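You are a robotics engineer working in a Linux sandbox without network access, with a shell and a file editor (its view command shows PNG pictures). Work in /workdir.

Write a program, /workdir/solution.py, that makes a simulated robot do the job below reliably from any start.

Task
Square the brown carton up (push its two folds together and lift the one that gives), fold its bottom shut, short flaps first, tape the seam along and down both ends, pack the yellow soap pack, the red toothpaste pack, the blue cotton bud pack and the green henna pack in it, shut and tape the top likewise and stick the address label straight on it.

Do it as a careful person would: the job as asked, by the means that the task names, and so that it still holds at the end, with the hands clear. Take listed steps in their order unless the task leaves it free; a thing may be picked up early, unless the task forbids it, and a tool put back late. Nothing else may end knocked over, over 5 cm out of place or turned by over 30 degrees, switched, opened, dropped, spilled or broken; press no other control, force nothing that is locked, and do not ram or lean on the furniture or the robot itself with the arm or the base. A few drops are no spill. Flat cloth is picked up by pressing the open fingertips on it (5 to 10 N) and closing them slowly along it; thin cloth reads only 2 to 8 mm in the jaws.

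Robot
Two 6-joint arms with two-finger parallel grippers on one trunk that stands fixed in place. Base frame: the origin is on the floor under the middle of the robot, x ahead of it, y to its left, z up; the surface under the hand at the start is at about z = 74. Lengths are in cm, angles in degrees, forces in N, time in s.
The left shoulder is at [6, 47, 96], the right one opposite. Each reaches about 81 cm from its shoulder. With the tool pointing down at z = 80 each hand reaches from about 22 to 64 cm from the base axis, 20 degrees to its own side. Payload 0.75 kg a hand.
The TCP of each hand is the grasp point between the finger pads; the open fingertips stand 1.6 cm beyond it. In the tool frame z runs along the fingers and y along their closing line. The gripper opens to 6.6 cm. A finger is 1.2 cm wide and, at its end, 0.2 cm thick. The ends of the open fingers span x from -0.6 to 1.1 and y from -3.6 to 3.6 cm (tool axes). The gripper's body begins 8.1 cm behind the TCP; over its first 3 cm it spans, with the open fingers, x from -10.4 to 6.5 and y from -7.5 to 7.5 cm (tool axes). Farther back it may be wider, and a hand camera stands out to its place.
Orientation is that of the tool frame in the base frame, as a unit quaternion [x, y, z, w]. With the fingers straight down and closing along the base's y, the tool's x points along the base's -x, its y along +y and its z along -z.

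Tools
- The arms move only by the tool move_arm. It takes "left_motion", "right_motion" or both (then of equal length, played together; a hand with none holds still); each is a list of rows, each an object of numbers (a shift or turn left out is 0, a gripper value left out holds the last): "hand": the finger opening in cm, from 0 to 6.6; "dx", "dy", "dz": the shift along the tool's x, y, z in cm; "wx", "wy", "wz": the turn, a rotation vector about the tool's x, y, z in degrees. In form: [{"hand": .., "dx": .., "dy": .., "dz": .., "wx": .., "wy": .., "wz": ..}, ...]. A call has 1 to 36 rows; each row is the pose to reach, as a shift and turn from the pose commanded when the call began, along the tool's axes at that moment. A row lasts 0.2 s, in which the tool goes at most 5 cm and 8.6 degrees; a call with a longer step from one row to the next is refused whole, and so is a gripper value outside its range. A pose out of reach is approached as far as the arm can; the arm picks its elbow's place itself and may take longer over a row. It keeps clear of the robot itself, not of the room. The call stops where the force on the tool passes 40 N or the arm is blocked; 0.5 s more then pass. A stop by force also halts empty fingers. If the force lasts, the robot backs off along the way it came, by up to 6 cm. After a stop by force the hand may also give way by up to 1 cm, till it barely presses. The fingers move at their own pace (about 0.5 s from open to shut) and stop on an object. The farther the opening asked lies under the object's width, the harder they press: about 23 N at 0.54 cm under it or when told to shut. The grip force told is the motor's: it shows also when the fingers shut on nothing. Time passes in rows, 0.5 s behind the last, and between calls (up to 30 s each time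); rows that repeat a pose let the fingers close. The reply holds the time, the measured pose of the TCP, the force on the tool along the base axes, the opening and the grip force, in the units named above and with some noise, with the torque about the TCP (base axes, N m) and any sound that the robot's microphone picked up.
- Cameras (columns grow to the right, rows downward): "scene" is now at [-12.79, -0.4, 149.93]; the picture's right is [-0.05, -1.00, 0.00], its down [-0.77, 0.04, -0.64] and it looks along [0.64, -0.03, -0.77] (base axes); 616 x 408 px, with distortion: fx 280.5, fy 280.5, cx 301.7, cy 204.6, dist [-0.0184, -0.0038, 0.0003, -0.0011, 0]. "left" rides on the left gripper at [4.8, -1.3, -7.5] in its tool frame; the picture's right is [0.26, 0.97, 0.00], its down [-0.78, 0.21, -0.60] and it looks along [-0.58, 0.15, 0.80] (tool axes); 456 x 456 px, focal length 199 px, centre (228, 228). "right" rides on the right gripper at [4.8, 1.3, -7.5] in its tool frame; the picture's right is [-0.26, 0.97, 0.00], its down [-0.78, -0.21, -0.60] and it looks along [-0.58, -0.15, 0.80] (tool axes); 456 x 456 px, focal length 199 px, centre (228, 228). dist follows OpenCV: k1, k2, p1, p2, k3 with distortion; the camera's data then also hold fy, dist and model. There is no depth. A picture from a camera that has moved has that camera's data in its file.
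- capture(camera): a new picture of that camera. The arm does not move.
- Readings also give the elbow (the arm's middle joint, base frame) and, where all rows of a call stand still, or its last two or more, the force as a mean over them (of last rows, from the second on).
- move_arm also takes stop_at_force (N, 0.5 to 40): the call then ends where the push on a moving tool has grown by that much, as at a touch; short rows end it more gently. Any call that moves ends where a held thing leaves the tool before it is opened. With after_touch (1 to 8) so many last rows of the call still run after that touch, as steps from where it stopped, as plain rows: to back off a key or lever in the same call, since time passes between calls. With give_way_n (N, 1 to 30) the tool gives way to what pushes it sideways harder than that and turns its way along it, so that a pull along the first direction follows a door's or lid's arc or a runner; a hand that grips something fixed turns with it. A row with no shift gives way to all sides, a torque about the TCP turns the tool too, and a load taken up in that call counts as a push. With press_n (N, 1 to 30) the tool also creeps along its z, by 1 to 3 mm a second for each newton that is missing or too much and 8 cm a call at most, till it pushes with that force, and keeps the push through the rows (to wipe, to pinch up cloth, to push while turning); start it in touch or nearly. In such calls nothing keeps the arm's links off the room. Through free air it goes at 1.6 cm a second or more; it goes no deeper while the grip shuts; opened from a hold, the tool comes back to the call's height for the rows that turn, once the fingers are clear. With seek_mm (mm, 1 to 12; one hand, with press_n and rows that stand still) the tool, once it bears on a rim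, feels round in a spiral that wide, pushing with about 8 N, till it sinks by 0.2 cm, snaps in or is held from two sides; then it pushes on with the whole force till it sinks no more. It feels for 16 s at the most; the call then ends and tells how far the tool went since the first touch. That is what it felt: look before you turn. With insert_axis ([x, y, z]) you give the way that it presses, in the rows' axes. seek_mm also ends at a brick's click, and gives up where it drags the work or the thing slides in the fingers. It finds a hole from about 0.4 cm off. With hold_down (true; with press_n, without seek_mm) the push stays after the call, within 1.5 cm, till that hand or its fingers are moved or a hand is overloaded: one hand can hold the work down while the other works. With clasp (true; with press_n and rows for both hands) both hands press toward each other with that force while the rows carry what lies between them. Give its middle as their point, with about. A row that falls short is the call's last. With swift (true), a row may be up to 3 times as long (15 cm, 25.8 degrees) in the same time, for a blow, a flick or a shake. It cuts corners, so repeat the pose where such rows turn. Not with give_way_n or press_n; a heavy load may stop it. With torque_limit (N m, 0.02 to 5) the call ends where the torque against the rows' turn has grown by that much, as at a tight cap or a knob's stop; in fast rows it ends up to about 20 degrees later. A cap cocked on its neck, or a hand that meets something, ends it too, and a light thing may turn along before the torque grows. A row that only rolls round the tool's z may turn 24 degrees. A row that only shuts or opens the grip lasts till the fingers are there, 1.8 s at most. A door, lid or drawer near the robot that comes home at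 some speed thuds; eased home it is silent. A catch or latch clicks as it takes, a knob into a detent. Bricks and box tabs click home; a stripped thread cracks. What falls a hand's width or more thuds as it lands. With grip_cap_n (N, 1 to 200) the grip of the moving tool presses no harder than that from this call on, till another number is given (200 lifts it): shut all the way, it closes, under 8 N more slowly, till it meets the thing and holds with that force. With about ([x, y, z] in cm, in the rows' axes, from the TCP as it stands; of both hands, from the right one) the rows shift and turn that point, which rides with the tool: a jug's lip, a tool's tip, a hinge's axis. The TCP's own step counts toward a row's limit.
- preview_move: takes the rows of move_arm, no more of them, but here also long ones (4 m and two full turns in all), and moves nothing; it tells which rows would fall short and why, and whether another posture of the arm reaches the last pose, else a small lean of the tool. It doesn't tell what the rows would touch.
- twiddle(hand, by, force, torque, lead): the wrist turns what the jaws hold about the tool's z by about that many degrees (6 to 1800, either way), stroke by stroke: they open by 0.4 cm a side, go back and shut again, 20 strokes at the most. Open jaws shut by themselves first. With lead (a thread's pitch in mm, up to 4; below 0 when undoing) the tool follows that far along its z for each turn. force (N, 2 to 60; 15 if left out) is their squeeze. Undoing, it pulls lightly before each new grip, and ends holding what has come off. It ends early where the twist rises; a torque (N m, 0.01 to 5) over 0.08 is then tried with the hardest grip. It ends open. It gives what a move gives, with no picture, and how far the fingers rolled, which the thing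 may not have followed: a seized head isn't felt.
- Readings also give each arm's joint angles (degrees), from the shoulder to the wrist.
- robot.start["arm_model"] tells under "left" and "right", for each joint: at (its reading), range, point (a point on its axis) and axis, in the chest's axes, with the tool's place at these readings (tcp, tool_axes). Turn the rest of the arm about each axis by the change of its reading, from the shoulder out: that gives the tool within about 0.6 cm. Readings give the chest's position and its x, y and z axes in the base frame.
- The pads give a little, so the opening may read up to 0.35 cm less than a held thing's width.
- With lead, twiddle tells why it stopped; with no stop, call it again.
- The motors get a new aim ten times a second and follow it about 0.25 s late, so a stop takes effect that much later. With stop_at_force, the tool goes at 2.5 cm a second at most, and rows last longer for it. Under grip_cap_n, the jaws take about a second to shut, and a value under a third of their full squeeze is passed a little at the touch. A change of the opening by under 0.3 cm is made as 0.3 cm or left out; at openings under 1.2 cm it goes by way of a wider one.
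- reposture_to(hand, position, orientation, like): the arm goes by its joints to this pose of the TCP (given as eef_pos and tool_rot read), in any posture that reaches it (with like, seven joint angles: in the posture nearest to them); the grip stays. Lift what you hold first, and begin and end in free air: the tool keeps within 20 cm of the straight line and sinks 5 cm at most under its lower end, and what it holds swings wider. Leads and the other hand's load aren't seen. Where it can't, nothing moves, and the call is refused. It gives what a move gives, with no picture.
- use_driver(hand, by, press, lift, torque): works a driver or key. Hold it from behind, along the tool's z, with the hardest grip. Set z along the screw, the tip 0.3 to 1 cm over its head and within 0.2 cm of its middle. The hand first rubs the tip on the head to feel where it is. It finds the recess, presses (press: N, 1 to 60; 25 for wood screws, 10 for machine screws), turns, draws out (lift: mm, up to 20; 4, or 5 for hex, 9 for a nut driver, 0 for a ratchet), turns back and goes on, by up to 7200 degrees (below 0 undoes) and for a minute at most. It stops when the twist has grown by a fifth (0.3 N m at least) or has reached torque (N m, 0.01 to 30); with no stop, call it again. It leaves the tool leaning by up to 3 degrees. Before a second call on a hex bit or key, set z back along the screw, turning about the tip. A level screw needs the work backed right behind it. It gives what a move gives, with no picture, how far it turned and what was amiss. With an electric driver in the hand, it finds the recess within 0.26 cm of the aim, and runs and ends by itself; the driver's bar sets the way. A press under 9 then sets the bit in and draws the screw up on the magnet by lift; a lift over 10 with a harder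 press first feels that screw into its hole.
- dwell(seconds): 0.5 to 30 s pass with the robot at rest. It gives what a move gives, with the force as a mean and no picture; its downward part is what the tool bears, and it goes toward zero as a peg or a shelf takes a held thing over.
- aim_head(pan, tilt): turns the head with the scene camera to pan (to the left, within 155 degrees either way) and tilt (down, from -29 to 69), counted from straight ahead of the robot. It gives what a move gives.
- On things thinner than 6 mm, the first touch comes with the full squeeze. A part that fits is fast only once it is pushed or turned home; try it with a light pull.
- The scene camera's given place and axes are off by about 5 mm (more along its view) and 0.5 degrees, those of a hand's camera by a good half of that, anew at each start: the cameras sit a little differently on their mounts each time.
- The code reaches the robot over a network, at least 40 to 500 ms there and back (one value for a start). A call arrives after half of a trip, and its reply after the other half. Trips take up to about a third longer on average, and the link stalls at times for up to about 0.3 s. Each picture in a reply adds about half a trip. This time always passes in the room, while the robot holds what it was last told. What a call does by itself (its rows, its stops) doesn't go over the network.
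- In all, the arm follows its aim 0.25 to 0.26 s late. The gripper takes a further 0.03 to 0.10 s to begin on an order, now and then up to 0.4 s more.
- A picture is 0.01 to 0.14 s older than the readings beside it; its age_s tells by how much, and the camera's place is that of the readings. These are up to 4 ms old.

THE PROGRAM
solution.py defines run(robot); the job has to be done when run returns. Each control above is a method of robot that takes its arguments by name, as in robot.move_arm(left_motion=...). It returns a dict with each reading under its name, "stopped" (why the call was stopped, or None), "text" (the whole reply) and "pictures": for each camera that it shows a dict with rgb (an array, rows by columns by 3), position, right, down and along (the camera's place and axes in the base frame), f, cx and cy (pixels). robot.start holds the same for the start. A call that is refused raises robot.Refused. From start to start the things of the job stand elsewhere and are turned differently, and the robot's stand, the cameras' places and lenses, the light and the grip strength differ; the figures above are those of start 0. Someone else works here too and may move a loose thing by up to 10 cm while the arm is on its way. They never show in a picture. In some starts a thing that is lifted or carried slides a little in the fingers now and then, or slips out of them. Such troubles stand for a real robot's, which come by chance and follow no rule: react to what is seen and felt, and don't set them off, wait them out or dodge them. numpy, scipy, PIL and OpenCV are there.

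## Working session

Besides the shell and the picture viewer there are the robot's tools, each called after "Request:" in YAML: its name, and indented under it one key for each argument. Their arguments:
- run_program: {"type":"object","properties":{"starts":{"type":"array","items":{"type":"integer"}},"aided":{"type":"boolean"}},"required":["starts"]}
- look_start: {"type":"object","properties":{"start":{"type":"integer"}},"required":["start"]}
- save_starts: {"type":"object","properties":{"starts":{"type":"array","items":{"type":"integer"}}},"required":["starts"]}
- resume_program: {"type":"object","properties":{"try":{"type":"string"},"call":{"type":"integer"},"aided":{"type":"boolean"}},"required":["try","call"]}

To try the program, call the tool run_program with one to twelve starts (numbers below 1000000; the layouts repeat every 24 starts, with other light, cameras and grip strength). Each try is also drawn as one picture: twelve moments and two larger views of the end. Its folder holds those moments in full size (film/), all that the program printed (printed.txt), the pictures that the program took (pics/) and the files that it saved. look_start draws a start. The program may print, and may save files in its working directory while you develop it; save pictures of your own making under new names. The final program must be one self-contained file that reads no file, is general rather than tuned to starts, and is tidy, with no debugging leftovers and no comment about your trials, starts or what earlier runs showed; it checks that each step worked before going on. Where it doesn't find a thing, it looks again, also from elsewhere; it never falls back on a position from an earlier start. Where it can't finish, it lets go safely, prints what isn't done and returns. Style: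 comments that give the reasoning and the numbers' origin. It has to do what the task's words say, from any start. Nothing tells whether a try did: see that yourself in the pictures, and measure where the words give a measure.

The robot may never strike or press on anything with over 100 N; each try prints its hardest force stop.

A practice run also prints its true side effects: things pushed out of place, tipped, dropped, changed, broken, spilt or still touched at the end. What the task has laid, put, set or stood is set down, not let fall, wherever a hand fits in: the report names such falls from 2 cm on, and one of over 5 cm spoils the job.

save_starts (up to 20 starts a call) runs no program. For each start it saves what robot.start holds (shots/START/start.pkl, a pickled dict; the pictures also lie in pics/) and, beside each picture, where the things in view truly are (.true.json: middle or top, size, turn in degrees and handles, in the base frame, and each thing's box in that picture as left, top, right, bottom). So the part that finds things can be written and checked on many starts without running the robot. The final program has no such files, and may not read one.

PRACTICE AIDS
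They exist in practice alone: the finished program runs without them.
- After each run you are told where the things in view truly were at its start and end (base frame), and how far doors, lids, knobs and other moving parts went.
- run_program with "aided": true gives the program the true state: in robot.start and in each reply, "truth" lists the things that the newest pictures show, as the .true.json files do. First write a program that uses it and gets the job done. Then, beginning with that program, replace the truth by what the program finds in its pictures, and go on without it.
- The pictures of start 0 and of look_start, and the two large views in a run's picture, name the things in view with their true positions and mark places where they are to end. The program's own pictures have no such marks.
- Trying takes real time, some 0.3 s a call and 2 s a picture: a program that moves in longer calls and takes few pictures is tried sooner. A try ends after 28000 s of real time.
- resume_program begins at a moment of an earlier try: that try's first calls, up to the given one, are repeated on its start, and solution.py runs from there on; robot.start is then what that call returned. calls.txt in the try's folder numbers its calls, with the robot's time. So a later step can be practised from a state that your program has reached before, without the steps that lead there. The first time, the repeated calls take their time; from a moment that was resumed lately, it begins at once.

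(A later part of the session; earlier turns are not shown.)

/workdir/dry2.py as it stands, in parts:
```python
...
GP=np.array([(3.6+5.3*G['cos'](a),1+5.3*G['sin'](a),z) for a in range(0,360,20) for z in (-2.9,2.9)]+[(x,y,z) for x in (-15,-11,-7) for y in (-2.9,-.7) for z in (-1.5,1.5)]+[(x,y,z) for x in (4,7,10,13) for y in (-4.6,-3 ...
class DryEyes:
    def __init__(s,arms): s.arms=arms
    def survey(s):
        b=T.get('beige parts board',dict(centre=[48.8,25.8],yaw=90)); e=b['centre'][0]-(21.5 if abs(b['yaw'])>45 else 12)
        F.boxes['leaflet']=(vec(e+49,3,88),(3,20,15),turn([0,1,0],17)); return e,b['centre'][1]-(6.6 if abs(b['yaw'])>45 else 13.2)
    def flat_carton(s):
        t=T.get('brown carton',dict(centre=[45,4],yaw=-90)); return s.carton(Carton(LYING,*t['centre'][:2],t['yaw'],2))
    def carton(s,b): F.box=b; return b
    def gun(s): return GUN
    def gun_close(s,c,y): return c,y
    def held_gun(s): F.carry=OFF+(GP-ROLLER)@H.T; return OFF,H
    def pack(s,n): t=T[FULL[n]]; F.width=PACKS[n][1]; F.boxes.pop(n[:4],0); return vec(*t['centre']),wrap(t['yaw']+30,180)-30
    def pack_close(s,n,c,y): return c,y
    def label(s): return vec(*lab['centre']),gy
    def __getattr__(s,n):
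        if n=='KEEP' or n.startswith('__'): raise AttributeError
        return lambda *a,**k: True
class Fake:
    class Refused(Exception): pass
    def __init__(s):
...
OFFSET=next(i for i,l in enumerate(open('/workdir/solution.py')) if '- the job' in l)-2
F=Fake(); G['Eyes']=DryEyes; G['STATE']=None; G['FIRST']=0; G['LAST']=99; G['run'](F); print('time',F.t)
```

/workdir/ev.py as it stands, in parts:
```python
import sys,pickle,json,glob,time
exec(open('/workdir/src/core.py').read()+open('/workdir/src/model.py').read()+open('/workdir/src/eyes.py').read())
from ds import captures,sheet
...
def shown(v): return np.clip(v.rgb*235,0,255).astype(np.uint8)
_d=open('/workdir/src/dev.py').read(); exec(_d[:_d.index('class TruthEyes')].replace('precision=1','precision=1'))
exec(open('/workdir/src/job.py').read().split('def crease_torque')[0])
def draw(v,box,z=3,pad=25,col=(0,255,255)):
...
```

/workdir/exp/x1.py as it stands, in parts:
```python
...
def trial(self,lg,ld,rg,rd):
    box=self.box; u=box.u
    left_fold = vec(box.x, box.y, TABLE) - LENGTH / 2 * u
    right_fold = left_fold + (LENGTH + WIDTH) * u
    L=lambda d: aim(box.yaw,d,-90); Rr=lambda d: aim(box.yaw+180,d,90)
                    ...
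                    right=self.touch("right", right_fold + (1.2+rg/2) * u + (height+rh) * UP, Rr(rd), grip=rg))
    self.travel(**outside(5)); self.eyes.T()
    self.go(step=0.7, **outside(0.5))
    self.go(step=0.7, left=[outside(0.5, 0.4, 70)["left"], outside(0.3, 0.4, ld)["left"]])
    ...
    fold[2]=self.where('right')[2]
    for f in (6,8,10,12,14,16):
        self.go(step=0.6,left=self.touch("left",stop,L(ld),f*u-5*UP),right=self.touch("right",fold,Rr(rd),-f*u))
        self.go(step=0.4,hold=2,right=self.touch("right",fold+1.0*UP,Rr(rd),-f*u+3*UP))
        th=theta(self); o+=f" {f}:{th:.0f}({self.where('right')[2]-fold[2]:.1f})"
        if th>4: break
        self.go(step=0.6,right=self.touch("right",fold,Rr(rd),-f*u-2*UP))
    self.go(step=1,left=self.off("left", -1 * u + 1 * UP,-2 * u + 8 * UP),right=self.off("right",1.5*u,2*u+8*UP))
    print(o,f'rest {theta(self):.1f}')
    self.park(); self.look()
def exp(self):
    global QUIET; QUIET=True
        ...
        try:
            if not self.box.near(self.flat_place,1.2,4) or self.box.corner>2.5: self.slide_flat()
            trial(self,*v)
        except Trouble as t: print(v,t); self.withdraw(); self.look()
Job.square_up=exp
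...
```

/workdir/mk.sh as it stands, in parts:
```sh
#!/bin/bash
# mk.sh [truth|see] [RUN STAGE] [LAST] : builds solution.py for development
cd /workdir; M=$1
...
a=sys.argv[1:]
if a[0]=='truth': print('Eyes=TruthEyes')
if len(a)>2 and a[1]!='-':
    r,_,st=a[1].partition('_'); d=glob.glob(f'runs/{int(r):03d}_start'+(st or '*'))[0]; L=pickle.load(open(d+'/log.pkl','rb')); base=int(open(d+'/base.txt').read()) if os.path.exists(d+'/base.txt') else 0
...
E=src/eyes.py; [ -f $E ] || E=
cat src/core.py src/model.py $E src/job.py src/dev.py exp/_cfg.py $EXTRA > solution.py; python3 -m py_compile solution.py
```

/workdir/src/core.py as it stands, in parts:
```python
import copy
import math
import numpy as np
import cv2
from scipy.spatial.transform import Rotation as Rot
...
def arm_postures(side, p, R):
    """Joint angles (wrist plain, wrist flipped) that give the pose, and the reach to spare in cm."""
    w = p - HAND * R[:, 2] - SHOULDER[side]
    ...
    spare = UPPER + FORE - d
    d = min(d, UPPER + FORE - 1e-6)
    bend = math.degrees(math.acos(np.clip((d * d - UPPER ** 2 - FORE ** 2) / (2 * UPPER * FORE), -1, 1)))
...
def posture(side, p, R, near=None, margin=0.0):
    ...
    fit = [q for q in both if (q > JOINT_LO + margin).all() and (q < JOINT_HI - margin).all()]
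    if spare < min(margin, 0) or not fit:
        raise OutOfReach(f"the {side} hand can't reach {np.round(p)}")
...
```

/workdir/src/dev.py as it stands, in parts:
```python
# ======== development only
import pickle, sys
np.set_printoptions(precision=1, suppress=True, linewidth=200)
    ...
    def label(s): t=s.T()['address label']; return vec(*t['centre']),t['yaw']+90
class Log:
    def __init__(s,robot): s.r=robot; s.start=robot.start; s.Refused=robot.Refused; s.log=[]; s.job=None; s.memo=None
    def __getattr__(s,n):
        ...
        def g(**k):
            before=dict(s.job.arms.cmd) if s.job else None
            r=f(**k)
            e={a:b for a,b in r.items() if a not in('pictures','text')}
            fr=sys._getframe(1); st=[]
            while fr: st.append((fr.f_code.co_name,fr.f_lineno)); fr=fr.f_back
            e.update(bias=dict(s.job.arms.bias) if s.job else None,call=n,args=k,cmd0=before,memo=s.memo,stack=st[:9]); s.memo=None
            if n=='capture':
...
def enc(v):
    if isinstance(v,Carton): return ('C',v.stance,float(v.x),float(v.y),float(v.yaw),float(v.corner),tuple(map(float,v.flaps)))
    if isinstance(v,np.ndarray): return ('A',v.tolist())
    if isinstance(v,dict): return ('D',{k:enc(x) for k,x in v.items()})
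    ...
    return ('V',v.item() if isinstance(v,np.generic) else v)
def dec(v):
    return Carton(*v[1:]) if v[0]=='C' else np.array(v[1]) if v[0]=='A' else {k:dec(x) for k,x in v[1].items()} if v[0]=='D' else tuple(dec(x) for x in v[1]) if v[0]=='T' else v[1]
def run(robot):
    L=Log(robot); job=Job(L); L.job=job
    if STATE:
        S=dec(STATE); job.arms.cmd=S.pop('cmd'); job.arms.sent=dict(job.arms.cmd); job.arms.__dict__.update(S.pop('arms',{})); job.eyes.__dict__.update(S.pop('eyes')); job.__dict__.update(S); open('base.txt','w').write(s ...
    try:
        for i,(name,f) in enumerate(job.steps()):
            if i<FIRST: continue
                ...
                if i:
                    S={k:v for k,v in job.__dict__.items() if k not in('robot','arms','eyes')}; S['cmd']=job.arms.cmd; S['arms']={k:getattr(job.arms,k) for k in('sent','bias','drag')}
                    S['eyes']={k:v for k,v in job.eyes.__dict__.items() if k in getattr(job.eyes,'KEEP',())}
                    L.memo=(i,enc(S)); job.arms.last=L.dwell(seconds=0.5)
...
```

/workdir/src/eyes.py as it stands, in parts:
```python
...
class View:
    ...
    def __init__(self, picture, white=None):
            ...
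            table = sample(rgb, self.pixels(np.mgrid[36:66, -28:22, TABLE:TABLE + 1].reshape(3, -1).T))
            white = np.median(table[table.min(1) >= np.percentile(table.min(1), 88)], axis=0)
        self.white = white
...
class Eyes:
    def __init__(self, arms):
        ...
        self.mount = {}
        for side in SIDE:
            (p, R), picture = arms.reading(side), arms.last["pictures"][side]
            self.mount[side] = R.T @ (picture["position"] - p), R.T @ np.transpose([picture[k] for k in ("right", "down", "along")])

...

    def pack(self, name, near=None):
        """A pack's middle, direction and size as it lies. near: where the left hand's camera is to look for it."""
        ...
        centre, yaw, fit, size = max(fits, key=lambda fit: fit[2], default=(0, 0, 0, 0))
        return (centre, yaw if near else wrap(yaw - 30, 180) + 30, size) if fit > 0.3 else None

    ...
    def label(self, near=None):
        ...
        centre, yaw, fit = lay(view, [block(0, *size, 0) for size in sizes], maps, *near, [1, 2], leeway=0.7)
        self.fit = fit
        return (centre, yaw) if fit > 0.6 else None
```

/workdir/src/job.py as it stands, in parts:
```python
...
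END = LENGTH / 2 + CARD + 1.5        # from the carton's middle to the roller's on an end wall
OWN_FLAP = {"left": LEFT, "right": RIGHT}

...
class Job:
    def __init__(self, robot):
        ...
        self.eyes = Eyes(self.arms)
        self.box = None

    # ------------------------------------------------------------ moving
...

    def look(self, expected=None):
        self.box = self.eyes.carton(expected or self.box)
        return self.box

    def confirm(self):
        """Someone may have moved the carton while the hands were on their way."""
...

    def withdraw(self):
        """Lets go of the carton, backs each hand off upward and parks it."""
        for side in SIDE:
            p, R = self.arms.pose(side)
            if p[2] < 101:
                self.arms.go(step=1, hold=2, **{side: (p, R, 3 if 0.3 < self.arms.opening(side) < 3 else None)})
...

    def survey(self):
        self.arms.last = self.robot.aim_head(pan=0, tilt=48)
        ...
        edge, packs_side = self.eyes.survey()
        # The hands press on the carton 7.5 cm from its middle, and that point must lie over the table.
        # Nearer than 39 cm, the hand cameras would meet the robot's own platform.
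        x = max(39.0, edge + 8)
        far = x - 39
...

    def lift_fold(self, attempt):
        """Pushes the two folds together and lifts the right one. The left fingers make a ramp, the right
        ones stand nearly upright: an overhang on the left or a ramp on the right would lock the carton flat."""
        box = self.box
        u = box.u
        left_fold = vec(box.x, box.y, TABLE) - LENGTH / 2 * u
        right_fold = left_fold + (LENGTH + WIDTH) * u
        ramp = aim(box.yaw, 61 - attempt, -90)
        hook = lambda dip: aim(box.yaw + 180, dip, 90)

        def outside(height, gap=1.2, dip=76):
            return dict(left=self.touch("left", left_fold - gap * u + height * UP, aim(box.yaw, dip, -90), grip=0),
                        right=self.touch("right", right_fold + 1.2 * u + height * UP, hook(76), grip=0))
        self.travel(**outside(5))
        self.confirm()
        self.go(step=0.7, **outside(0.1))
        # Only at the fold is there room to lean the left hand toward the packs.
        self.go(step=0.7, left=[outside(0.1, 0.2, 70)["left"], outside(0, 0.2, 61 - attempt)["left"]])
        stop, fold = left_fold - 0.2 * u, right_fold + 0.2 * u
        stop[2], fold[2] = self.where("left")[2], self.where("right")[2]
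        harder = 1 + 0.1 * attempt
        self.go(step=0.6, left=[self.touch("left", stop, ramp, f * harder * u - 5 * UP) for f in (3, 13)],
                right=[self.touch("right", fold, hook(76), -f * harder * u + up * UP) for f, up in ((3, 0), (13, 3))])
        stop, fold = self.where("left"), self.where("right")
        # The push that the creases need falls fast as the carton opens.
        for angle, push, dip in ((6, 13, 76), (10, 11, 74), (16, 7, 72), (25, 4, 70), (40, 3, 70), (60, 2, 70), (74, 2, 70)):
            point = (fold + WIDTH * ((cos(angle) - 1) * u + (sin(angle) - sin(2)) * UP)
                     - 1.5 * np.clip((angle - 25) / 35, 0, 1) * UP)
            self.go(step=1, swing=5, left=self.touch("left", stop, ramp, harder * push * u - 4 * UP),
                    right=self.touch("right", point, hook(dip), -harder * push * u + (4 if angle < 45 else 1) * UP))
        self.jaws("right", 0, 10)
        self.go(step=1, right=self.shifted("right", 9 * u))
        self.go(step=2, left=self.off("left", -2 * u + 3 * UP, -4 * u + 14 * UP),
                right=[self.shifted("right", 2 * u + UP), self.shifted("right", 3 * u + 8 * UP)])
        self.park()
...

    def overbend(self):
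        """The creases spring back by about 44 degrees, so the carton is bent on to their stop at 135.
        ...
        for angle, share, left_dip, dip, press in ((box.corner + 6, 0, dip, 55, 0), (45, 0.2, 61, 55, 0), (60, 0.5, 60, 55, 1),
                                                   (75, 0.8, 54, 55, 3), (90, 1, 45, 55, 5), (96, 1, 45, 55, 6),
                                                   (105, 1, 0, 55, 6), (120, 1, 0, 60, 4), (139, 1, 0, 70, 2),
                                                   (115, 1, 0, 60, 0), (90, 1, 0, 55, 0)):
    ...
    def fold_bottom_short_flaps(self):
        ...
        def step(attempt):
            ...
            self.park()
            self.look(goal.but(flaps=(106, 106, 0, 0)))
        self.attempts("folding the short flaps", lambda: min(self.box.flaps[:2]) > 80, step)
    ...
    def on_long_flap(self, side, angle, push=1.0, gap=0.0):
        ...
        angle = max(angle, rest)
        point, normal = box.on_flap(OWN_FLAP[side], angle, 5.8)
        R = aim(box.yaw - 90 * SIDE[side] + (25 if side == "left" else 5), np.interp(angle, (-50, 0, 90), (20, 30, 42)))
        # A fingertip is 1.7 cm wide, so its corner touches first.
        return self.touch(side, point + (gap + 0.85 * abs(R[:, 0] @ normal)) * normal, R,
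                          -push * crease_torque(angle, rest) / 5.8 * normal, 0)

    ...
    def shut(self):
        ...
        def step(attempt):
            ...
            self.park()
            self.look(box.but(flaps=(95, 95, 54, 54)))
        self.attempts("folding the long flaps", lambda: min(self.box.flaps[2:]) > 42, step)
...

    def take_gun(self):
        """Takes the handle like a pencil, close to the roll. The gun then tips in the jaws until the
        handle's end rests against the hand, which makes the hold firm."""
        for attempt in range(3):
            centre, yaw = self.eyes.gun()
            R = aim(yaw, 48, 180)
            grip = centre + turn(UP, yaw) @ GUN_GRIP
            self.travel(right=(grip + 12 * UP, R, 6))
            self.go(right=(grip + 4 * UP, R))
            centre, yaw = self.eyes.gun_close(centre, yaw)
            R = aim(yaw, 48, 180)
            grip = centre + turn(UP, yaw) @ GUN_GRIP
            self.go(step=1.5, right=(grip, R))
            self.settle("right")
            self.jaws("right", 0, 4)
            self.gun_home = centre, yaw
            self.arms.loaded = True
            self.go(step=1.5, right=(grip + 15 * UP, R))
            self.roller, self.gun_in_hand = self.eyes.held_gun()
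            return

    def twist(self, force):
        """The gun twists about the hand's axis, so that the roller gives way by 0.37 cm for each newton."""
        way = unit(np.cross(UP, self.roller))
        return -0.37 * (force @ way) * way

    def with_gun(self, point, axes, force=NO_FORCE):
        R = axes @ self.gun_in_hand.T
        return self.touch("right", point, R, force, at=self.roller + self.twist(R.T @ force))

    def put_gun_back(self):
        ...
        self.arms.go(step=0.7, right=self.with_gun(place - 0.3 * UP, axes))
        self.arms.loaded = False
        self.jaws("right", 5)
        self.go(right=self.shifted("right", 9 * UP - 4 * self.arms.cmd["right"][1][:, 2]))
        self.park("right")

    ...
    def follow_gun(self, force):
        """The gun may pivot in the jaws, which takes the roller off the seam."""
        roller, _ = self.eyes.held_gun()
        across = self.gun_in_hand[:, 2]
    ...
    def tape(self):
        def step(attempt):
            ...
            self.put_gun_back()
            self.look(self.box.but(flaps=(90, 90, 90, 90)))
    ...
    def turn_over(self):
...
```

```bash
cd /workdir; python3 - <<'E'
s=open('src/eyes.py').read()
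s=s.replace('''            white = np.median(table[table.min(1) >= np.percentile(table.min(1), 88)], axis=0)''','''            least = table.min(1)
            white = np.median(table[least >= np.percentile(least[least > 0], 88)], axis=0)''')
s=s.replace("        self.fit = fit\n","").replace('fit > 0.6 else None\n','fit > 0.7 else None\n')
open('src/eyes.py','w').write(s)

s=open('src/job.py').read()
a=s.index('    def survey(self):'); b=s.index('        # The hands press on the carton 7.5')
s=s[:a]+'''    def calibrate(self):
        """Each hand's camera looks at the flat carton from five sides."""
        for attempt in range(3):
            box = self.eyes.flat_carton()
            middle = box.corners().mean((0, 1))
            shots = [self.eyes.shot("scene")]
            for side, s in SIDE.items():
                origin, axes = self.eyes.mount[side]
                for toward, dip, roll, distance in VIEWPOINTS:
                    R = aim(s * toward, dip, s * roll)
                    # The fingers hide the picture's lower half.
                    p = middle - R @ (origin + distance * axes @ unit([0, -0.15, 1]))
                    try:
                        self.travel(**{side: (p, R, 6.6)})
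                    except OutOfReach:
                        continue
                    self.arms.wait(0.5)
                    shots.append(self.eyes.shot(side))
                self.park(side)
            if self.eyes.flat_carton().near(box, 0.5, 2) and self.eyes.calibrate(shots, box) > 0.65:
                return
        raise Trouble("the cameras don't agree on where the carton is")

    def survey(self):
        self.arms.last = self.robot.aim_head(pan=0, tilt=48)
        self.park()
        self.calibrate()
        edge = self.eyes.table_edge()
        packs = [self.find(name, self.eyes.pack, name) for name in PACKS]
        packs_side = min((centre + block(0, *size) @ turn(UP, yaw).T)[:, 1].min() for centre, yaw, size in packs)
'''+s[b:]
s=s.replace('''OWN_FLAP = {''','''# For the left hand: the fingers' azimuth, dip and roll, and the camera's distance. They turn all joints widely.
VIEWPOINTS = ((-90, 40, 135, 28), (-70, 25, 180, 28), (-110, 55, 0, 28), (-45, 70, 45, 28), (-45, 70, -90, 22))
OWN_FLAP = {''')
s=s.replace('''    def look(self, expected=None):
        self.box = self.eyes.carton(expected or self.box)
        return self.box
''','''    def look(self, expected=None, loose=(), *others):
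        self.box = self.eyes.carton(expected or self.box, loose, *others)
        return self.box

    def find(self, what, finder, *args):
        """Looks for a thing, and again with the hands elsewhere."""
        for shift in (None, vec(-4, 0, 16), vec(-14, 8, 4)):
            if shift is not None:
                self.travel(**{side: (p + shift * (1, SIDE[side], 1), R) for side, (p, R) in PARK.items()})
            found = finder(*args)
            if found:
                return found
        raise Trouble(f"the {what} is not to be seen")
''')
open('src/job.py','w').write(s)

s=open('src/dev.py').read()
a=s.index('class TruthEyes'); b=s.index('class Log:')
s=s[:a]+'''class Spy(Eyes):
    def T(s): return {t['name']:t for t in s.arms.robot.truth}
    def off(s,n,r,k=0):
        t=s.T().get(n)
        if r is None: print(f'   {n}: NONE')
        elif t and (np.linalg.norm(r[0]-t['centre'])>0.9 or abs(wrap(r[1]-t['yaw']-k,180))>s.tol or VERB): print(f"   {n[:9]} off {r[0]-t['centre']} {wrap(r[1]-t['yaw']-k,180):.0f}")
        return r
    tol=4
    def calibrate(s,shots,box):
        f=Eyes0.calibrate(s,shots,box); print(f'   cal {len(shots)} {f:.2f}',*s.arms.offset.values()); return f
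    def carton(s,expected,*a):
        b=Eyes0.carton(s,expected,*a); t=true_carton(s.T().values(),b) if s.T() else None; o=''
        if t: 
            d=np.r_[b.x-t.x,b.y-t.y]; bad=t.stance!=b.stance or np.abs(d).max()>.9 or abs(b.yaw-t.yaw)>2.5 or abs(b.corner-t.corner)>4 or (b.stance!=LYING and np.abs(np.subtract(b.flaps,t.flaps)).max()>12) or t.tilt>2.5
            o=f' TRUE {fmt(t)} t{t.tilt:.0f}' if bad else f' {d}'
        if not QUIET or 'TRUE' in o: print('  ',fmt(b)+o)
        return b
    def still_there(s,box):
        r=Eyes0.still_there(s,box); t=true_carton(s.T().values(),box) if s.T() else None
        if t and r!=t.near(box,1.5,4): print('   still_there',r,'TRUE',fmt(t))
        return r
    def pack(s,name,near=None): s.tol=4 if near else 16; return s.off(FULL[name],Eyes0.pack(s,name,near))
    def gun(s,near=None): s.tol=3; return s.off('red tape gun',Eyes0.gun(s,near))
    def label(s,near=None): s.tol=3; return s.off('address label',Eyes0.label(s,near),90)
    def held_gun(s,*a):
        r=Eyes0.held_gun(s,*a)
        if r is None: print('   gun not in hand',s.count)
        elif VERB: print('   roller',r[0],s.count)
        return r
Eyes0=Eyes; Eyes=Spy
'''+s[b:]
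s=s.replace("s.job=None; s.memo=None","s.job=None; s.memo=None; s.truth=[]").replace("            r=f(**k)\n","            r=f(**k); s.truth=r.get('truth',[])\n")
s=s.replace("e.update(bias=dict(s.job.arms.bias) if s.job else None,","e.update(bias=dict(s.job.arms.bias) if s.job else None,offset=dict(s.job.arms.offset) if s.job else None,error=getattr(s.job.eyes,'error',None) if s.job else None,white=dict(getattr(s.job.eyes,'white',{})) if s.job else None,")
s=s.replace("    if isinstance(v,np.ndarray): return ('A',v.tolist())","    if isinstance(v,np.ndarray): return ('B',v.shape,zlib.compress(np.packbits(v).tobytes())) if v.dtype==bool else ('A',v.tolist())")
s=s.replace("def dec(v):\n","def dec(v):\n    if v[0]=='B': return np.unpackbits(np.frombuffer(zlib.decompress(v[2]),np.uint8))[:v[1][0]*v[1][1]].reshape(v[1])>0\n").replace("import pickle, sys","import pickle, sys, zlib")
s=s.replace('''    L=Log(robot); job=Job(L); L.job=job
    if STATE:
''','''    L=Log(robot)
    if STATE: Eyes.__init__=lambda s,arms: setattr(s,'arms',arms)
    job=Job(L); L.job=job
    if STATE:
''')
s=s.replace("for k in('sent','bias','drag')}","for k in('sent','bias','drag','offset')}").replace("if k in getattr(job.eyes,'KEEP',())}","if k not in ('arms','latest')}")
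open('src/dev.py','w').write(s)
s=open('mk.sh').read().replace("if a[0]=='truth': print('Eyes=TruthEyes')\n","if a[0]=='verb': print('VERB=True')\n").replace('[truth|see]','[see|verb]')
open('mk.sh','w').write(s)
s=open('ev.py').read().replace("class TruthEyes","class Spy")
open('ev.py','w').write(s)

s=open('dry2.py').read()
a=s.index('class DryEyes'); b=s.index('class Fake')
s=s[:a]+'''class DryEyes:
    def __init__(s,arms): G['Eyes0'].__init__(s,arms)
    def table_edge(s):
        b=T.get('beige parts board',dict(centre=[48.8,25.8],yaw=90)); e=b['centre'][0]-(21.5 if abs(b['yaw'])>45 else 12)
        F.boxes['leaflet']=(vec(e+49,3,88),(3,20,15),turn([0,1,0],17)); s.edge=e; return e
    def flat_carton(s):
        s.table_edge(); t=T.get('brown carton',dict(centre=[45,4],yaw=-90)); return s.carton(Carton(LYING,*t['centre'][:2],t['yaw'],2))
    def carton(s,b,*a): F.box=b; return b
    def gun(s,near=None): return GUN
    def held_gun(s,*a): F.carry=OFF+(GP-ROLLER)@H.T; return OFF,H
    def pack(s,n,near=None):
        t=T[FULL[n]]; F.width=PACKS[n][1]
        if near: F.boxes.pop(n[:4],0)
        return vec(*t['centre']),wrap(t['yaw']-30,180)+30,PACKS[n][:3]
    def label(s,near=None): return vec(*lab['centre']),gy
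    def __getattr__(s,n):
        if n=='KEEP' or n.startswith('__'): raise AttributeError
        return lambda *a,**k: True
'''+s[b:]
s=s.replace("G['FIRST']=0; G['LAST']=99;","G['FIRST']=0; G['LAST']=int(sys.argv[2]) if len(sys.argv)>2 else 99;")
open('dry2.py','w').write(s)
E
./mk.sh see; for s in 0 1 4 16 13; do python3 dry2.py $s 0; done
```

```text
#0 finding the carton @0 t=0
time 62.8
#0 finding the carton @0 t=0
time 62.599999999999994
#0 finding the carton @0 t=0
time 62.599999999999994
#0 finding the carton @0 t=0
time 62.8
#0 finding the carton @0 t=0
time 62.8
```

```bash
cd /workdir; python3 - <<'E'
s=open('exp/x1.py').read()
s=s.replace("self.eyes.T()\n","\n").replace("for f in (6,8,10,12,14,16):","for f in (5,7,9,11,13,15,17):")
s=s.replace('''    self.go(step=1,left=self.off("left", -1 * u + 1 * UP,-2 * u + 8 * UP),right=self.off("right",1.5*u,2*u+8*UP))''','''    self.go(step=0.7,left=self.off("left", -0.3 * u),right=self.off("right",1.2*u))
    self.go(step=1.5,left=self.shifted("left", -2 * u + 8 * UP),right=self.shifted("right",1*u+8*UP))''')
s=s.replace('o+=f" {f}:{th:.0f}({self.where(\'right\')[2]-fold[2]:.1f})"','o+=f" {f}:{th:.0f}" if th>2.5 else ""')
s=s.replace("TABLE) - LENGTH / 2 * u\n","TABLE) - LENGTH / 2 * u - 2.5*box.n\n")
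s=s.replace("self.look()\ndef exp","self.look(box)\ndef exp").replace(" or self.box.corner>2.5","").replace("box=self.box; u","box=self.box.but(corner=2); u")
s=s.replace("except Trouble as t: print(v,t); self.withdraw(); self.look()","except Trouble as t: print(v,str(t)[:70]); self.arms.go(step=.7,left=self.off('left',-.3*self.box.u),right=self.off('right',1.2*self.box.u)); self.withdraw(); self.look()")
s=s[:s.index('VARS=')]+"VARS=[(0,61,0,76),(0.4,61,0,76),(0.8,61,0,76),(0.4,61,1.5,64),(0,61,0,69),(0,54,0,76),(0,61,0,83),(0,68,0,76),(0,61,0,62),(0,61,0,76)]\n"
open('exp/x1.py','w').write(s)
E
EXTRA=exp/x1.py ./mk.sh see - - 1; cat exp/x1.py | sed -n 8,45p
```

```text
    box=self.box.but(corner=2); u=box.u
    left_fold = vec(box.x, box.y, TABLE) - LENGTH / 2 * u - 2.5*box.n
    right_fold = left_fold + (LENGTH + WIDTH) * u
    L=lambda d: aim(box.yaw,d,-90); Rr=lambda d: aim(box.yaw+180,d,90)
    lh=(0.2+lg/2)*cos(ld); rh=(0.2+rg/2)*cos(rd)
    def outside(height,gap=1.2,dip=76):
        return dict(left=self.touch("left", left_fold - gap * u + height * UP, L(dip), grip=lg),
                    right=self.touch("right", right_fold + (1.2+rg/2) * u + (height+rh) * UP, Rr(rd), grip=rg))
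    self.travel(**outside(5)); 
    self.go(step=0.7, **outside(0.5))
    self.go(step=0.7, left=[outside(0.5, 0.4, 70)["left"], outside(0.3, 0.4, ld)["left"]])
    stop, fold = left_fold - (0.2+lg/2) * u+lh*UP, right_fold + (0.2+rg/2) * u+rh*UP
    o=f'L{lg},{ld} R{rg},{rd}:'
    self.go(step=0.6,left=self.touch("left",stop,L(ld),3*u-5*UP),right=self.touch("right",fold,Rr(rd),-3*u-3*UP))
    o+=f" z{self.where('left')[2]-lh:.2f},{self.where('right')[2]-rh:.2f}"
    fold[2]=self.where('right')[2]
    for f in (5,7,9,11,13,15,17):
        self.go(step=0.6,left=self.touch("left",stop,L(ld),f*u-5*UP),right=self.touch("right",fold,Rr(rd),-f*u))
        self.go(step=0.4,hold=2,right=self.touch("right",fold+1.0*UP,Rr(rd),-f*u+3*UP))
        th=theta(self); o+=f" {f}:{th:.0f}" if th>2.5 else ""
        if th>4: break
        self.go(step=0.6,right=self.touch("right",fold,Rr(rd),-f*u-2*UP))
    self.go(step=0.7,left=self.off("left", -0.3 * u),right=self.off("right",1.2*u))
    self.go(step=1.5,left=self.shifted("left", -2 * u + 8 * UP),right=self.shifted("right",1*u+8*UP))
    print(o,f'rest {theta(self):.1f}')
    self.park(); self.look(box)
def exp(self):
    global QUIET; QUIET=True
    for v in VARS:
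        try:
            if not self.box.near(self.flat_place,1.2,4): self.slide_flat()
            trial(self,*v)
        except Trouble as t: print(v,str(t)[:70]); self.arms.go(step=.7,left=self.off('left',-.3*self.box.u),right=self.off('right',1.2*self.box.u)); self.withdraw(); self.look()
Job.square_up=exp
VARS=[(0,61,0,76),(0.4,61,0,76),(0.8,61,0,76),(0.4,61,1.5,64),(0,61,0,69),(0,54,0,76),(0,61,0,83),(0,68,0,76),(0,61,0,62),(0,61,0,76)]
```

Request:
run_program:
  starts: [1,4]
  aided: true

```text
start 1: the program ran to its end; ended at 546 s after 327 calls; force stops 0; side effects: none; picture: runs/067_start1/film.png
truly, at the start (base frame, cm): brown carton middle [45.1, 6.3, 74.2], turned -80.0 degrees; yellow soap pack middle [42.9, 26.1, 76.4], turned 0.0 degrees; brown carton inside top [41.0, 5.6, 81.8], turned -80.0 degrees; red toothpaste pack middle [45.2, 35.1, 76.4], turned 0.0 degrees; blue cotton bud pack middle [60.4, 35.2, 76.6], turned 0.0 degrees; green henna pack middle [57.9, 26.2, 76.5], turned 0.0 degrees; address label middle [53.6, -48.1, 82.3], turned -96.0 degrees; beige parts board middle [51.4, 30.1, 74.4], turned -90.0 degrees; brown carton left wall middle [44.5, 9.8, 74.8], turned to 2.0 degrees (shut 90.0, open 0.0); brown carton left bottom flap middle [36.4, 8.4, 74.8], turned to 0.0 degrees (shut 90.0, open 0.0); brown carton left top flap middle [52.7, 11.2, 74.8], turned to 0.0 degrees (shut 90.0, open 0.0); brown carton back bottom flap middle [39.2, -9.9, 75.1], turned to 0.0 degrees (shut 90.0, open 0.0); brown carton front bottom flap middle [36.6, 4.8, 74.2], turned to 0.0 degrees (shut 90.0, open 0.0); brown carton front top flap middle [53.6, 7.8, 74.2], turned to 0.0 degrees (shut 90.0, open 0.0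); brown carton back wall middle [47.7, -8.5, 75.1], turned to 178.0 degrees (shut 90.0, open 0.0); brown carton back top flap middle [56.2, -7.0, 75.1], turned to 0.0 degrees (shut 90.0, open 0.0)
truly, at the end (base frame, cm): yellow soap pack middle [42.9, 26.1, 76.4], turned 0.0 degrees; brown carton inside top [33.8, 5.3, 81.8], turned -93.0 degrees; red toothpaste pack middle [45.2, 35.1, 76.4], turned 0.0 degrees; blue cotton bud pack middle [60.4, 35.2, 76.6], turned 0.0 degrees; green henna pack middle [57.9, 26.2, 76.5], turned 0.0 degrees; address label middle [53.6, -48.1, 82.3], turned -96.0 degrees; label feeder middle [56.2, -48.4, 78.5], turned -96.0 degrees; black parts board middle [50.9, -40.8, 74.4], turned -96.0 degrees; red tape gun middle [51.6, -34.0, 77.7], turned -6.0 degrees; beige parts board middle [51.4, 30.1, 74.4], turned -90.0 degrees; yellow t-shirt middle [71.9, 51.2, 77.4], its own corners (two of the hem, then the upper outer ends) [[67.9, 49.0, 74.5], [71.6, 48.8, 74.6], [78.2, 43.3, 74.5], [71.7, 57.3, 77.8]], the middle of its top edge [76.5, 53.5, 74.6], 19% lying open; white wash tub middle [71.8, 50.0, 78.0], turned -90.0 degrees; brown carton right top flap middle [45.3, -13.8, 74.5], turned to 0.6 degrees (shut 90.0, open 0.0)
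truly, parts that move: brown carton left wall turns from 90 (shut) to 0 (open) degrees: 2 at the start, 2 to 5.7 on the way, 2 at the end; brown carton left bottom flap turns from 90 (shut) to 0 (open) degrees: 0 at the start, 0 to 0 on the way, 0 at the end; brown carton left top flap turns from 90 (shut) to 0 (open) degrees: 0 at the start, -0.3 to 0 on the way, -0.3 at the end; brown carton back bottom flap turns from 90 (shut) to 0 (open) degrees: 0 at the start, 0 to 0 on the way, 0 at the end; brown carton front bottom flap turns from 90 (shut) to 0 (open) degrees: 0 at the start, 0 to 0.3 on the way, 0.2 at the end; brown carton front top flap turns from 90 (shut) to 0 (open) degrees: 0 at the start, 0 to 0.7 on the way, 0.7 at the end; brown carton back wall turns from 90 (shut) to 0 (open) degrees: 178 at the start, 174.3 to 178 on the way, 178 at the end; brown carton back top flap turns from 90 (shut) to 0 (open) degrees: 0 at the start, -0.3 to 0 on the way, -0.2 at the end
#0 finding the carton @0 t=0
   cal 11 0.89 [ 0.1  0.4 -0.3 -1.7 -0.9 -4.9] [ 0.8  0.4 -0.6 -1.1 -2.7  0. ]
   blue cott off [ 0.6  1.  -0. ] 15
#1 squaring the carton up @44 t=87
L0,61 R0,76: z73.87,74.05 rest 2.0
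L0.4,61 R0,76: z73.94,74.13 11:5 rest 2.0
L0.8,61 R0,76: z73.93,74.15 11:5 rest 2.0
L0.4,61 R1.5,64: z73.89,73.93 7:6 rest 2.0
L0,61 R0,69: z73.91,73.95 rest 2.0
L0,54 R0,76: z73.87,74.06 rest 2.0
L0,61 R0,83: z73.90,74.07 rest 2.0
L0,68 R0,76: z73.91,74.22 rest 2.0
L0,61 R0,62: z73.90,73.94 rest 2.0
L0,61 R0,76: z73.91,74.12 rest 2.0

start 4: the program ran to its end; ended at 587 s after 340 calls; force stops 0; side effects: none; picture: runs/067_start4/film.png
truly, at the start (base frame, cm): yellow soap pack middle [41.5, 26.0, 76.4], turned -2.0 degrees; brown carton inside top [43.0, 6.0, 81.8], turned -102.0 degrees; red toothpaste pack middle [44.0, 35.0, 76.4], turned -2.0 degrees; blue cotton bud pack middle [59.2, 34.6, 76.6], turned -2.0 degrees; green henna pack middle [56.5, 25.6, 76.5], turned -2.0 degrees; address label middle [56.2, -45.8, 82.3], turned -82.0 degrees; brown carton back bottom flap middle [35.6, -7.8, 75.1], turned to 0.0 degrees (shut 90.0, open 0.0); brown carton back wall middle [44.1, -9.6, 75.1], turned to 178.0 degrees (shut 90.0, open 0.0); brown carton front bottom flap middle [38.7, 6.9, 74.2], turned to 0.0 degrees (shut 90.0, open 0.0); brown carton left bottom flap middle [39.7, 10.2, 74.8], turned to 0.0 degrees (shut 90.0, open 0.0); brown carton back top flap middle [52.6, -11.3, 75.1], turned to 0.0 degrees (shut 90.0, open 0.0); brown carton left wall middle [47.8, 8.6, 74.8], turned to 2.0 degrees (shut 90.0, open 0.0); brown carton front top flap middle [55.6, 3.4, 74.2], turned to 0.0 degrees (shut 90.0, open 0.0); brown carton left top flap middle [55.9, 6.9, 74.8], turned to 0.0 degrees (shut 90.0, open 0.0); beige parts board middle [50.1, 29.8, 74.4], turned -92.0 degrees; red tape gun middle [50.7, -32.6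, 77.7], turned 8.0 degrees
truly, at the end (base frame, cm): yellow soap pack middle [41.7, 25.4, 76.4], turned -1.0 degrees; brown carton inside top [33.8, 5.3, 81.8], turned -90.0 degrees; red toothpaste pack middle [44.0, 34.9, 76.4], turned -1.0 degrees; blue cotton bud pack middle [59.2, 34.5, 76.6], turned -1.0 degrees; green henna pack middle [56.5, 25.6, 76.5], turned -1.0 degrees; address label middle [56.2, -45.8, 82.3], turned -82.0 degrees; label feeder middle [58.8, -45.4, 78.5], turned -82.0 degrees; black parts board middle [51.7, -39.3, 74.4], turned -82.0 degrees; red tape gun middle [50.7, -32.6, 77.7], turned 8.0 degrees; beige parts board middle [50.1, 29.7, 74.4], turned -91.0 degrees; yellow t-shirt middle [71.9, 51.2, 77.4], its own corners (two of the hem, then the upper outer ends) [[67.9, 49.0, 74.5], [71.6, 48.8, 74.6], [78.2, 43.3, 74.5], [71.7, 57.3, 77.8]], the middle of its top edge [76.5, 53.5, 74.6], 19% lying open; white wash tub middle [71.8, 50.0, 78.0], turned -90.0 degrees
truly, parts that move: brown carton back bottom flap turns from 90 (shut) to 0 (open) degrees: 0 at the start, 0 to 0.3 on the way, 0.3 at the end; brown carton back wall turns from 90 (shut) to 0 (open) degrees: 178 at the start, 174.7 to 178 on the way, 178 at the end; brown carton front bottom flap turns from 90 (shut) to 0 (open) degrees: 0 at the start, 0 to 0.5 on the way, 0.2 at the end; brown carton left bottom flap turns from 90 (shut) to 0 (open) degrees: 0 at the start, -0.1 to 0.4 on the way, 0.1 at the end; brown carton back top flap turns from 90 (shut) to 0 (open) degrees: 0 at the start, 0 to 0.1 on the way, 0.1 at the end; brown carton left wall turns from 90 (shut) to 0 (open) degrees: 2 at the start, 2 to 5.3 on the way, 2 at the end; brown carton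 front top flap turns from 90 (shut) to 0 (open) degrees: 0 at the start, 0 to 0.4 on the way, 0.4 at the end; brown carton left top flap turns from 90 (shut) to 0 (open) degrees: 0 at the start, -0.1 to 0 on the way, -0.1 at the end
#0 finding the carton @0 t=0
   cal 11 0.88 [-1.1 -0.1  0.1  2.4  0.4  1.1] [-0.6 -0.1  0.7  0.7 -1.  -0.9]
   blue cott off [ 1.2  0.8 -0. ] 16
#1 squaring the carton up @44 t=88
L0,61 R0,76: z73.96,73.89 rest 2.0
L0.4,61 R0,76: z74.03,74.07 11:5 rest 2.0
L0.8,61 R0,76: z73.99,74.13 13:5 rest 2.0
L0.4,61 R1.5,64: z73.99,73.93 7:4 9:4 rest 2.0
L0,61 R0,69: z73.96,73.97 rest 2.0
L0,54 R0,76: z75.05,74.01 rest 2.0
L0,61 R0,83: z73.95,73.96 rest 2.0
L0,68 R0,76: z73.95,74.03 17:4 rest 2.0
L0,61 R0,62: z73.93,73.94 rest 2.0
L0,61 R0,76: z74.27,74.30 9:5 rest 2.0
```

```bash
cd /workdir
python3 - <<'E'
s=open('src/core.py').read()
s=s.replace('''    """Joint angles (wrist plain, wrist flipped) that give the pose, and the reach to spare in cm."""''','''    """Joint angles (wrist plain, wrist flipped) that give the pose, or the nearest one in reach, and the reach to spare in cm."""''')
s=s.replace("d = min(d, UPPER + FORE - 1e-6)","d = min(d, UPPER + FORE - 0.3)")
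s=s.replace("if spare < min(margin, 0) or not fit:","if spare < margin - 4 or not fit:")
open('src/core.py','w').write(s)
s=open('src/eyes.py').read()
s=s.replace("wrap(yaw - 30, 180) + 30","wrap(yaw + 30, 180) - 30")
open('src/eyes.py','w').write(s)
s=open('dry2.py').read().replace("wrap(t['yaw']-30,180)+30","wrap(t['yaw']+30,180)-30")
open('dry2.py','w').write(s)

s=open('src/job.py').read()
def sub(a,b):
    global s
    assert s.count(a)==1,(s.count(a),a)
    s=s.replace(a,b)
def between(a,b,new):
    global s
    i=s.index(a); j=s.index(b,i); s=s[:i]+new+s[j:]
between('    def look(self','    def confirm(self','''    def look(self, expected=None, *loose):
        """Finds the carton, as expected or as it was before. loose: the flaps that may have moved."""
        expected = expected or self.box
        self.box = self.eyes.carton(expected, loose, *[self.box][:self.box.stance != expected.stance])
        return self.box

    def find(self, side, what, finder):
        """Looks for a thing with the scene camera, and again with the arm on that side elsewhere."""
        for shift in ((0, 0, 0), (-4, 0, 16), (-14, 8 * SIDE[side], 4)):
            if any(shift):
                self.travel(**{side: (PARK[side][0] + shift, PARK[side][1])})
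            found = finder()
            if found:
                return found
        raise Trouble(f"the {what} is not to be seen")

    def approach(self, side, what, finder, hand):
        """Brings a hand over a thing, guided by its own camera, and gives the thing's place.
        hand(place, height) is the hand's pose that high over it."""
        for attempt in range(4):
            place = self.find(side, what, finder)
            self.travel(**{side: hand(place, 11)})
            place = finder(place)
            if place:
                self.go(**{side: [hand(place, 11), hand(place, 4)]})
                place = finder(place)
            if place:
                self.go(step=1.5, **{side: hand(place, 3)})
                self.settle(side)
                return place
            self.go(**{side: self.shifted(side, 6 * UP)})
            self.park(side)
        raise Trouble(f"the {what} is not to be found from close by")

''')
sub("packs = [self.find(name, self.eyes.pack, name) for name in PACKS]",'packs = [self.find("left", name, partial(self.eyes.pack, name)) for name in PACKS]')
sub("x = max(39.0, edge + 8)","x = max(39.0, edge + 7.5)")
sub("                self.withdraw()\n                self.look()","                self.withdraw()\n                self.look(self.box, *(() if self.box.stance == LYING else range(4)))")
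between('    def withdraw(self','        for side in SIDE:\n            p, R = self.arms.pose(side)\n            if p[2] < 101','''    def withdraw(self):
        """Lets go of the carton, backs each hand off upward and parks it."""
        # Both hands ease off together, or the other would shoot the carton away.
        self.arms.go(step=0.7, **{side: self.arms.pose(side) for side in SIDE})
''')
between('    def lift_fold(self','    def overbend(self','''    def lift_fold(self, attempt):
        """Pushes the two folds together and lifts the right one. The carton opens only if the push goes
        through its creases; the jaws are ajar so that, with one fingertip on the table, the other is at that height."""
        box = self.box
        u = box.u
        # Nearer to the robot, the arms are stiffer.
        left_fold = vec(box.x, box.y, TABLE) - LENGTH / 2 * u - 2.5 * box.n
        stop, fold = left_fold - 0.45 * u + 0.22 * UP, left_fold + (LENGTH + WIDTH + 0.95) * u + 0.42 * UP
        left = lambda point, force=NO_FORCE, dip=61: self.touch("left", point, aim(box.yaw, dip, -90), force, 0.5)
        right = lambda point, force=NO_FORCE, dip=64: self.touch("right", point, aim(box.yaw + 180, dip, 90), force, 1.5)
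        outside = lambda height: dict(left=left(stop - 0.8 * u + height * UP, dip=76), right=right(fold + u + height * UP))
        self.travel(**outside(5))
        self.confirm()
        self.go(step=0.7, **outside(0.4))
        # Only at the fold is there room to lean the left hand toward the packs.
        self.go(step=0.7, left=[left(stop + 0.3 * UP, dip=70), left(stop + 0.1 * UP)])
        harder = 1 + 0.15 * attempt
        self.go(step=0.6, left=[left(stop, push * harder * u - 5 * UP) for push in (3, 11)],
                right=[right(fold, -push * harder * u + up * UP) for push, up in ((3, -3), (11, 0))])
        stop, fold = self.where("left"), self.where("right")
        # The push that the creases need falls fast as the carton opens.
        for angle, push, dip in ((6, 11, 64), (10, 10, 65), (16, 7, 67), (25, 4, 70), (40, 3, 70), (60, 2, 70), (74, 2, 70)):
            point = (fold + WIDTH * ((cos(angle) - 1) * u + (sin(angle) - sin(2)) * UP)
                     - 1.5 * np.clip((angle - 25) / 35, 0, 1) * UP)
            self.go(step=1, swing=5, left=left(stop, harder * push * u - 4 * UP),
                    right=right(point, -harder * push * u + (3 if angle < 45 else 1) * UP, dip))
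        self.arms.wait(2)
        self.go(step=1, left=self.off("left"), right=self.shifted("right", 9 * u))
        self.go(step=2, left=self.off("left", -2 * u + 3 * UP, -4 * u + 14 * UP),
                right=[self.shifted("right", 2 * u + UP), self.shifted("right", 3 * u + 8 * UP)])
        self.park()
        self.look(box.but(corner=27))

''')
sub('''(75, 0.8, 54, 55, 3), (90, 1, 45, 55, 5), (96, 1, 45, 55, 6),
                                                   (105, 1, 0, 55, 6), (120''','''(75, 0.8, 54, 55, 3), (90, 1, 45, 55, 9), (97, 1, 45, 55, 12),
                                                   (105, 1, 0, 55, 8), (120''')
sub("self.look(goal.but(flaps=(106, 106, 0, 0)))","self.look(goal.but(flaps=(106, 106, 0, 0)), NEAR, FAR)")
sub("self.look(box.but(flaps=(95, 95, 54, 54)))","self.look(box.but(flaps=(95, 95, 54, 54)), LEFT, RIGHT)")
sub("self.look(box.but(flaps=(0, 0, -48, -48)))","self.look(box.but(flaps=(0, 0, -48, -48)), LEFT, RIGHT)")
sub("self.look(self.box.but(flaps=(90, 90, 90, 90)))","self.look(self.box.but(flaps=(90, 90, 90, 90)))")
sub('''        point, normal = box.on_flap(OWN_FLAP[side], angle, 5.8)
''','''        point, normal = box.on_flap(OWN_FLAP[side], angle, 5.8)
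        if box.stance == UPRIGHT and side == "right":
            # In line with where the left hand holds the carton, or it would swing round that point.
            point = point - 4 * box.u
''')
between('    def take_gun(self','    def twist(self','''    def take_gun(self):
        """Takes the handle like a pencil, close to the roll. The gun then tips in the jaws until the
        handle's end rests against the hand, which makes the hold firm."""
        def hand(place, height):
            centre, yaw = place
            return centre + turn(UP, yaw) @ GUN_GRIP + height * UP, aim(yaw, 48, 180), 6

        for attempt in range(3):
            place = self.approach("right", "tape gun", self.eyes.gun, hand)
            self.gun_home = self.gun_home or place
            self.go(step=1, right=hand(place, 0))
            self.jaws("right", 0, 4)
            if 1.7 < self.arms.opening("right") < 2.5:
                self.arms.loaded = True
                self.gun_in_hand = aim(0, 38, 180).T
                self.roller = self.gun_in_hand @ (ROLLER - GUN_GRIP)
                self.go(step=1.5, right=self.shifted("right", 15 * UP))
                return self.sight_gun()
            self.jaws("right", 6)
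            self.go(right=hand(place, 12))
            self.park("right")
        raise Trouble("the tape gun can't be gripped")

    def sight_gun(self):
        seen = self.eyes.held_gun(self.roller, self.gun_in_hand)
        if not seen:
            raise Trouble("the tape gun is not in the hand")
        self.roller, self.gun_in_hand = seen

''')
s=s.replace("        self.roller, self.gun_in_hand = self.eyes.held_gun()\n","        self.sight_gun()\n")
sub("roller, _ = self.eyes.held_gun()","roller, _ = self.eyes.held_gun(self.roller, self.gun_in_hand) or (self.roller, None)")
sub("        self.box = None\n","        self.box = self.gun_home = None\n")
sub("        self.arms.loaded = False\n        self.jaws(\"right\", 5)\n","        self.arms.loaded = False\n        self.gun_home = None\n        self.jaws(\"right\", 5)\n")
sub('''            way = together([hands(k, 10, lift=3) for k in np.linspace(0, 1, 13)])
''','''            way = together([hands(k, 10, lift=3.5) for k in np.linspace(0, 1, 16)] + [hands(1, 10, lift=2)])
''')
sub("self.go(step=2, swing=7, **way)","# The clasp creeps under the carton's weight, so the turn is done in 4 s.\n            self.go(step=4, swing=14, options=dict(swift=True), **way)")
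between('    def pack(self','    def fill(self','''    def take_pack(self, name):
        def hand(place, height):
            centre, yaw, size = place
            grip = centre + (size[2] / 2 - 0.5) * UP
            return grip + height * UP, within_reach("left", [grip + 16 * UP], aim(yaw, 82), heading(yaw + 90), most=20), 6.6

        for attempt in range(3):
            place = self.approach("left", name, partial(self.eyes.pack, name), hand)
            self.go(step=1, left=hand(place, 0))
            self.jaws("left", 0, 4)
            if abs(self.arms.opening("left") - place[2][1]) < 0.5:
                self.arms.loaded = True
                self.go(left=self.shifted("left", 16.5 * UP))
                return place
            self.jaws("left", 6.6)
            self.go(left=hand(place, 12))
            self.park("left")
        raise Trouble(f"the {name} can't be gripped")

    def pack(self, name, aside, floor):
        """Two packs side by side and two on top of them, all lengthwise and toward the near end, so that
        the far flap can swing down past them."""
        _, yaw, (_, width, height) = self.take_pack(name)
        box = self.look()
        # The hand leans toward the carton's middle, so that the outer finger's knuckle clears the wall.
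        R = turn(box.u, math.copysign(10, aside)) @ turn(UP, box.yaw - yaw) @ self.arms.cmd["left"][1]
        place = box.centre - 2.3 * box.u + aside * box.n + (floor + height - 0.5 - RIM_SHORT) * UP
        above = lambda z: (place - (z - place[2]) * vec(*(R[:2, 2] * 0.3), -1), R)
        self.go(left=above(94))
        self.confirm()
        self.go(step=1.5, left=above(88))
        self.settle("left")
        self.go(step=1, left=(place, R))
        self.arms.loaded = False
        self.jaws("left", width + 0.8)
        self.go(step=2, left=above(95))
        self.eyes.shot("left")
        self.go(left=self.shifted("left", vec(0, 22, 3)))

''')
between('        centre, yaw = self.eyes.label()','        self.go(step=0.7, right=[self.shifted("right", -back','''        def hand(place, height):
            centre, yaw = place
            R = aim(yaw, 20 + 2 * np.clip(46.5 - centre[0], 0, 6), 90)
            return self.touch("right", centre - 8 * heading(yaw) + height * UP, R, grip=3)

        place = self.find("right", "label", self.eyes.label)
        self.arms.repost("right", arm_postures("right", *hand(place, 9)[:2])[0][1])
        self.go(right=hand(place, 8))
        place = self.eyes.label(place) or place
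        along = heading(place[1])
        self.go(right=hand(place, 0))
        self.settle("right")
        self.eyes.shot("right")
        self.go(step=1, right=self.shifted("right", 4 * along))
        self.jaws("right", 0, 4)
''')
s=s.replace("self.eyes.label_close()",'self.eyes.shot("right"); self.eyes.shot("scene")')
open('src/job.py','w').write(s)
s=open('src/core.py').read().replace("import math\n","import math\nfrom functools import partial\n"); open('src/core.py','w').write(s)
E
./mk.sh see; for s in 1 16; do python3 dry2.py $s | grep -v "^#" | cut -c1-110; done
```

```text
      repost left dq=[  6.  10.  -0. -15. -30. -15.] step:337T
      repost left dq=[ -4.  -9.   1.  25.  33. -15.] step:345T
   fold_long_flaps:429 HANDS 2.4
   step:462 HANDS 3.4
   jaws:90 r handle=-0.9
   jaws:90 r handle=-0.9
   jaws:90 r handle=-0.9
taping: the tape gun can't be gripped
FAILED taping did not work
time 331.60000000000014
   lift_fold:260 l toot=0.5
      repost left dq=[  5.  11.  -0. -16. -30. -13.] step:337T
      repost left dq=[ -4. -10.   2.  26.  33. -15.] step:345T
   step:368 l sp1.4
   step:370 l sp1.6
   step:371 l sp1.6
   fold_long_flaps:427T l sp1.7
   fold_long_flaps:429 HANDS 2.3
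   step:462 HANDS 3.3
   jaws:90 r handle=-1.0
   take_gun:496 r jmp22
   jaws:90 r handle=-1.0
   take_gun:496 r jmp22
   jaws:90 r handle=-1.0
   take_gun:496 r jmp22
taping: the tape gun can't be gripped
FAILED taping did not work
time 332.6000000000002
```

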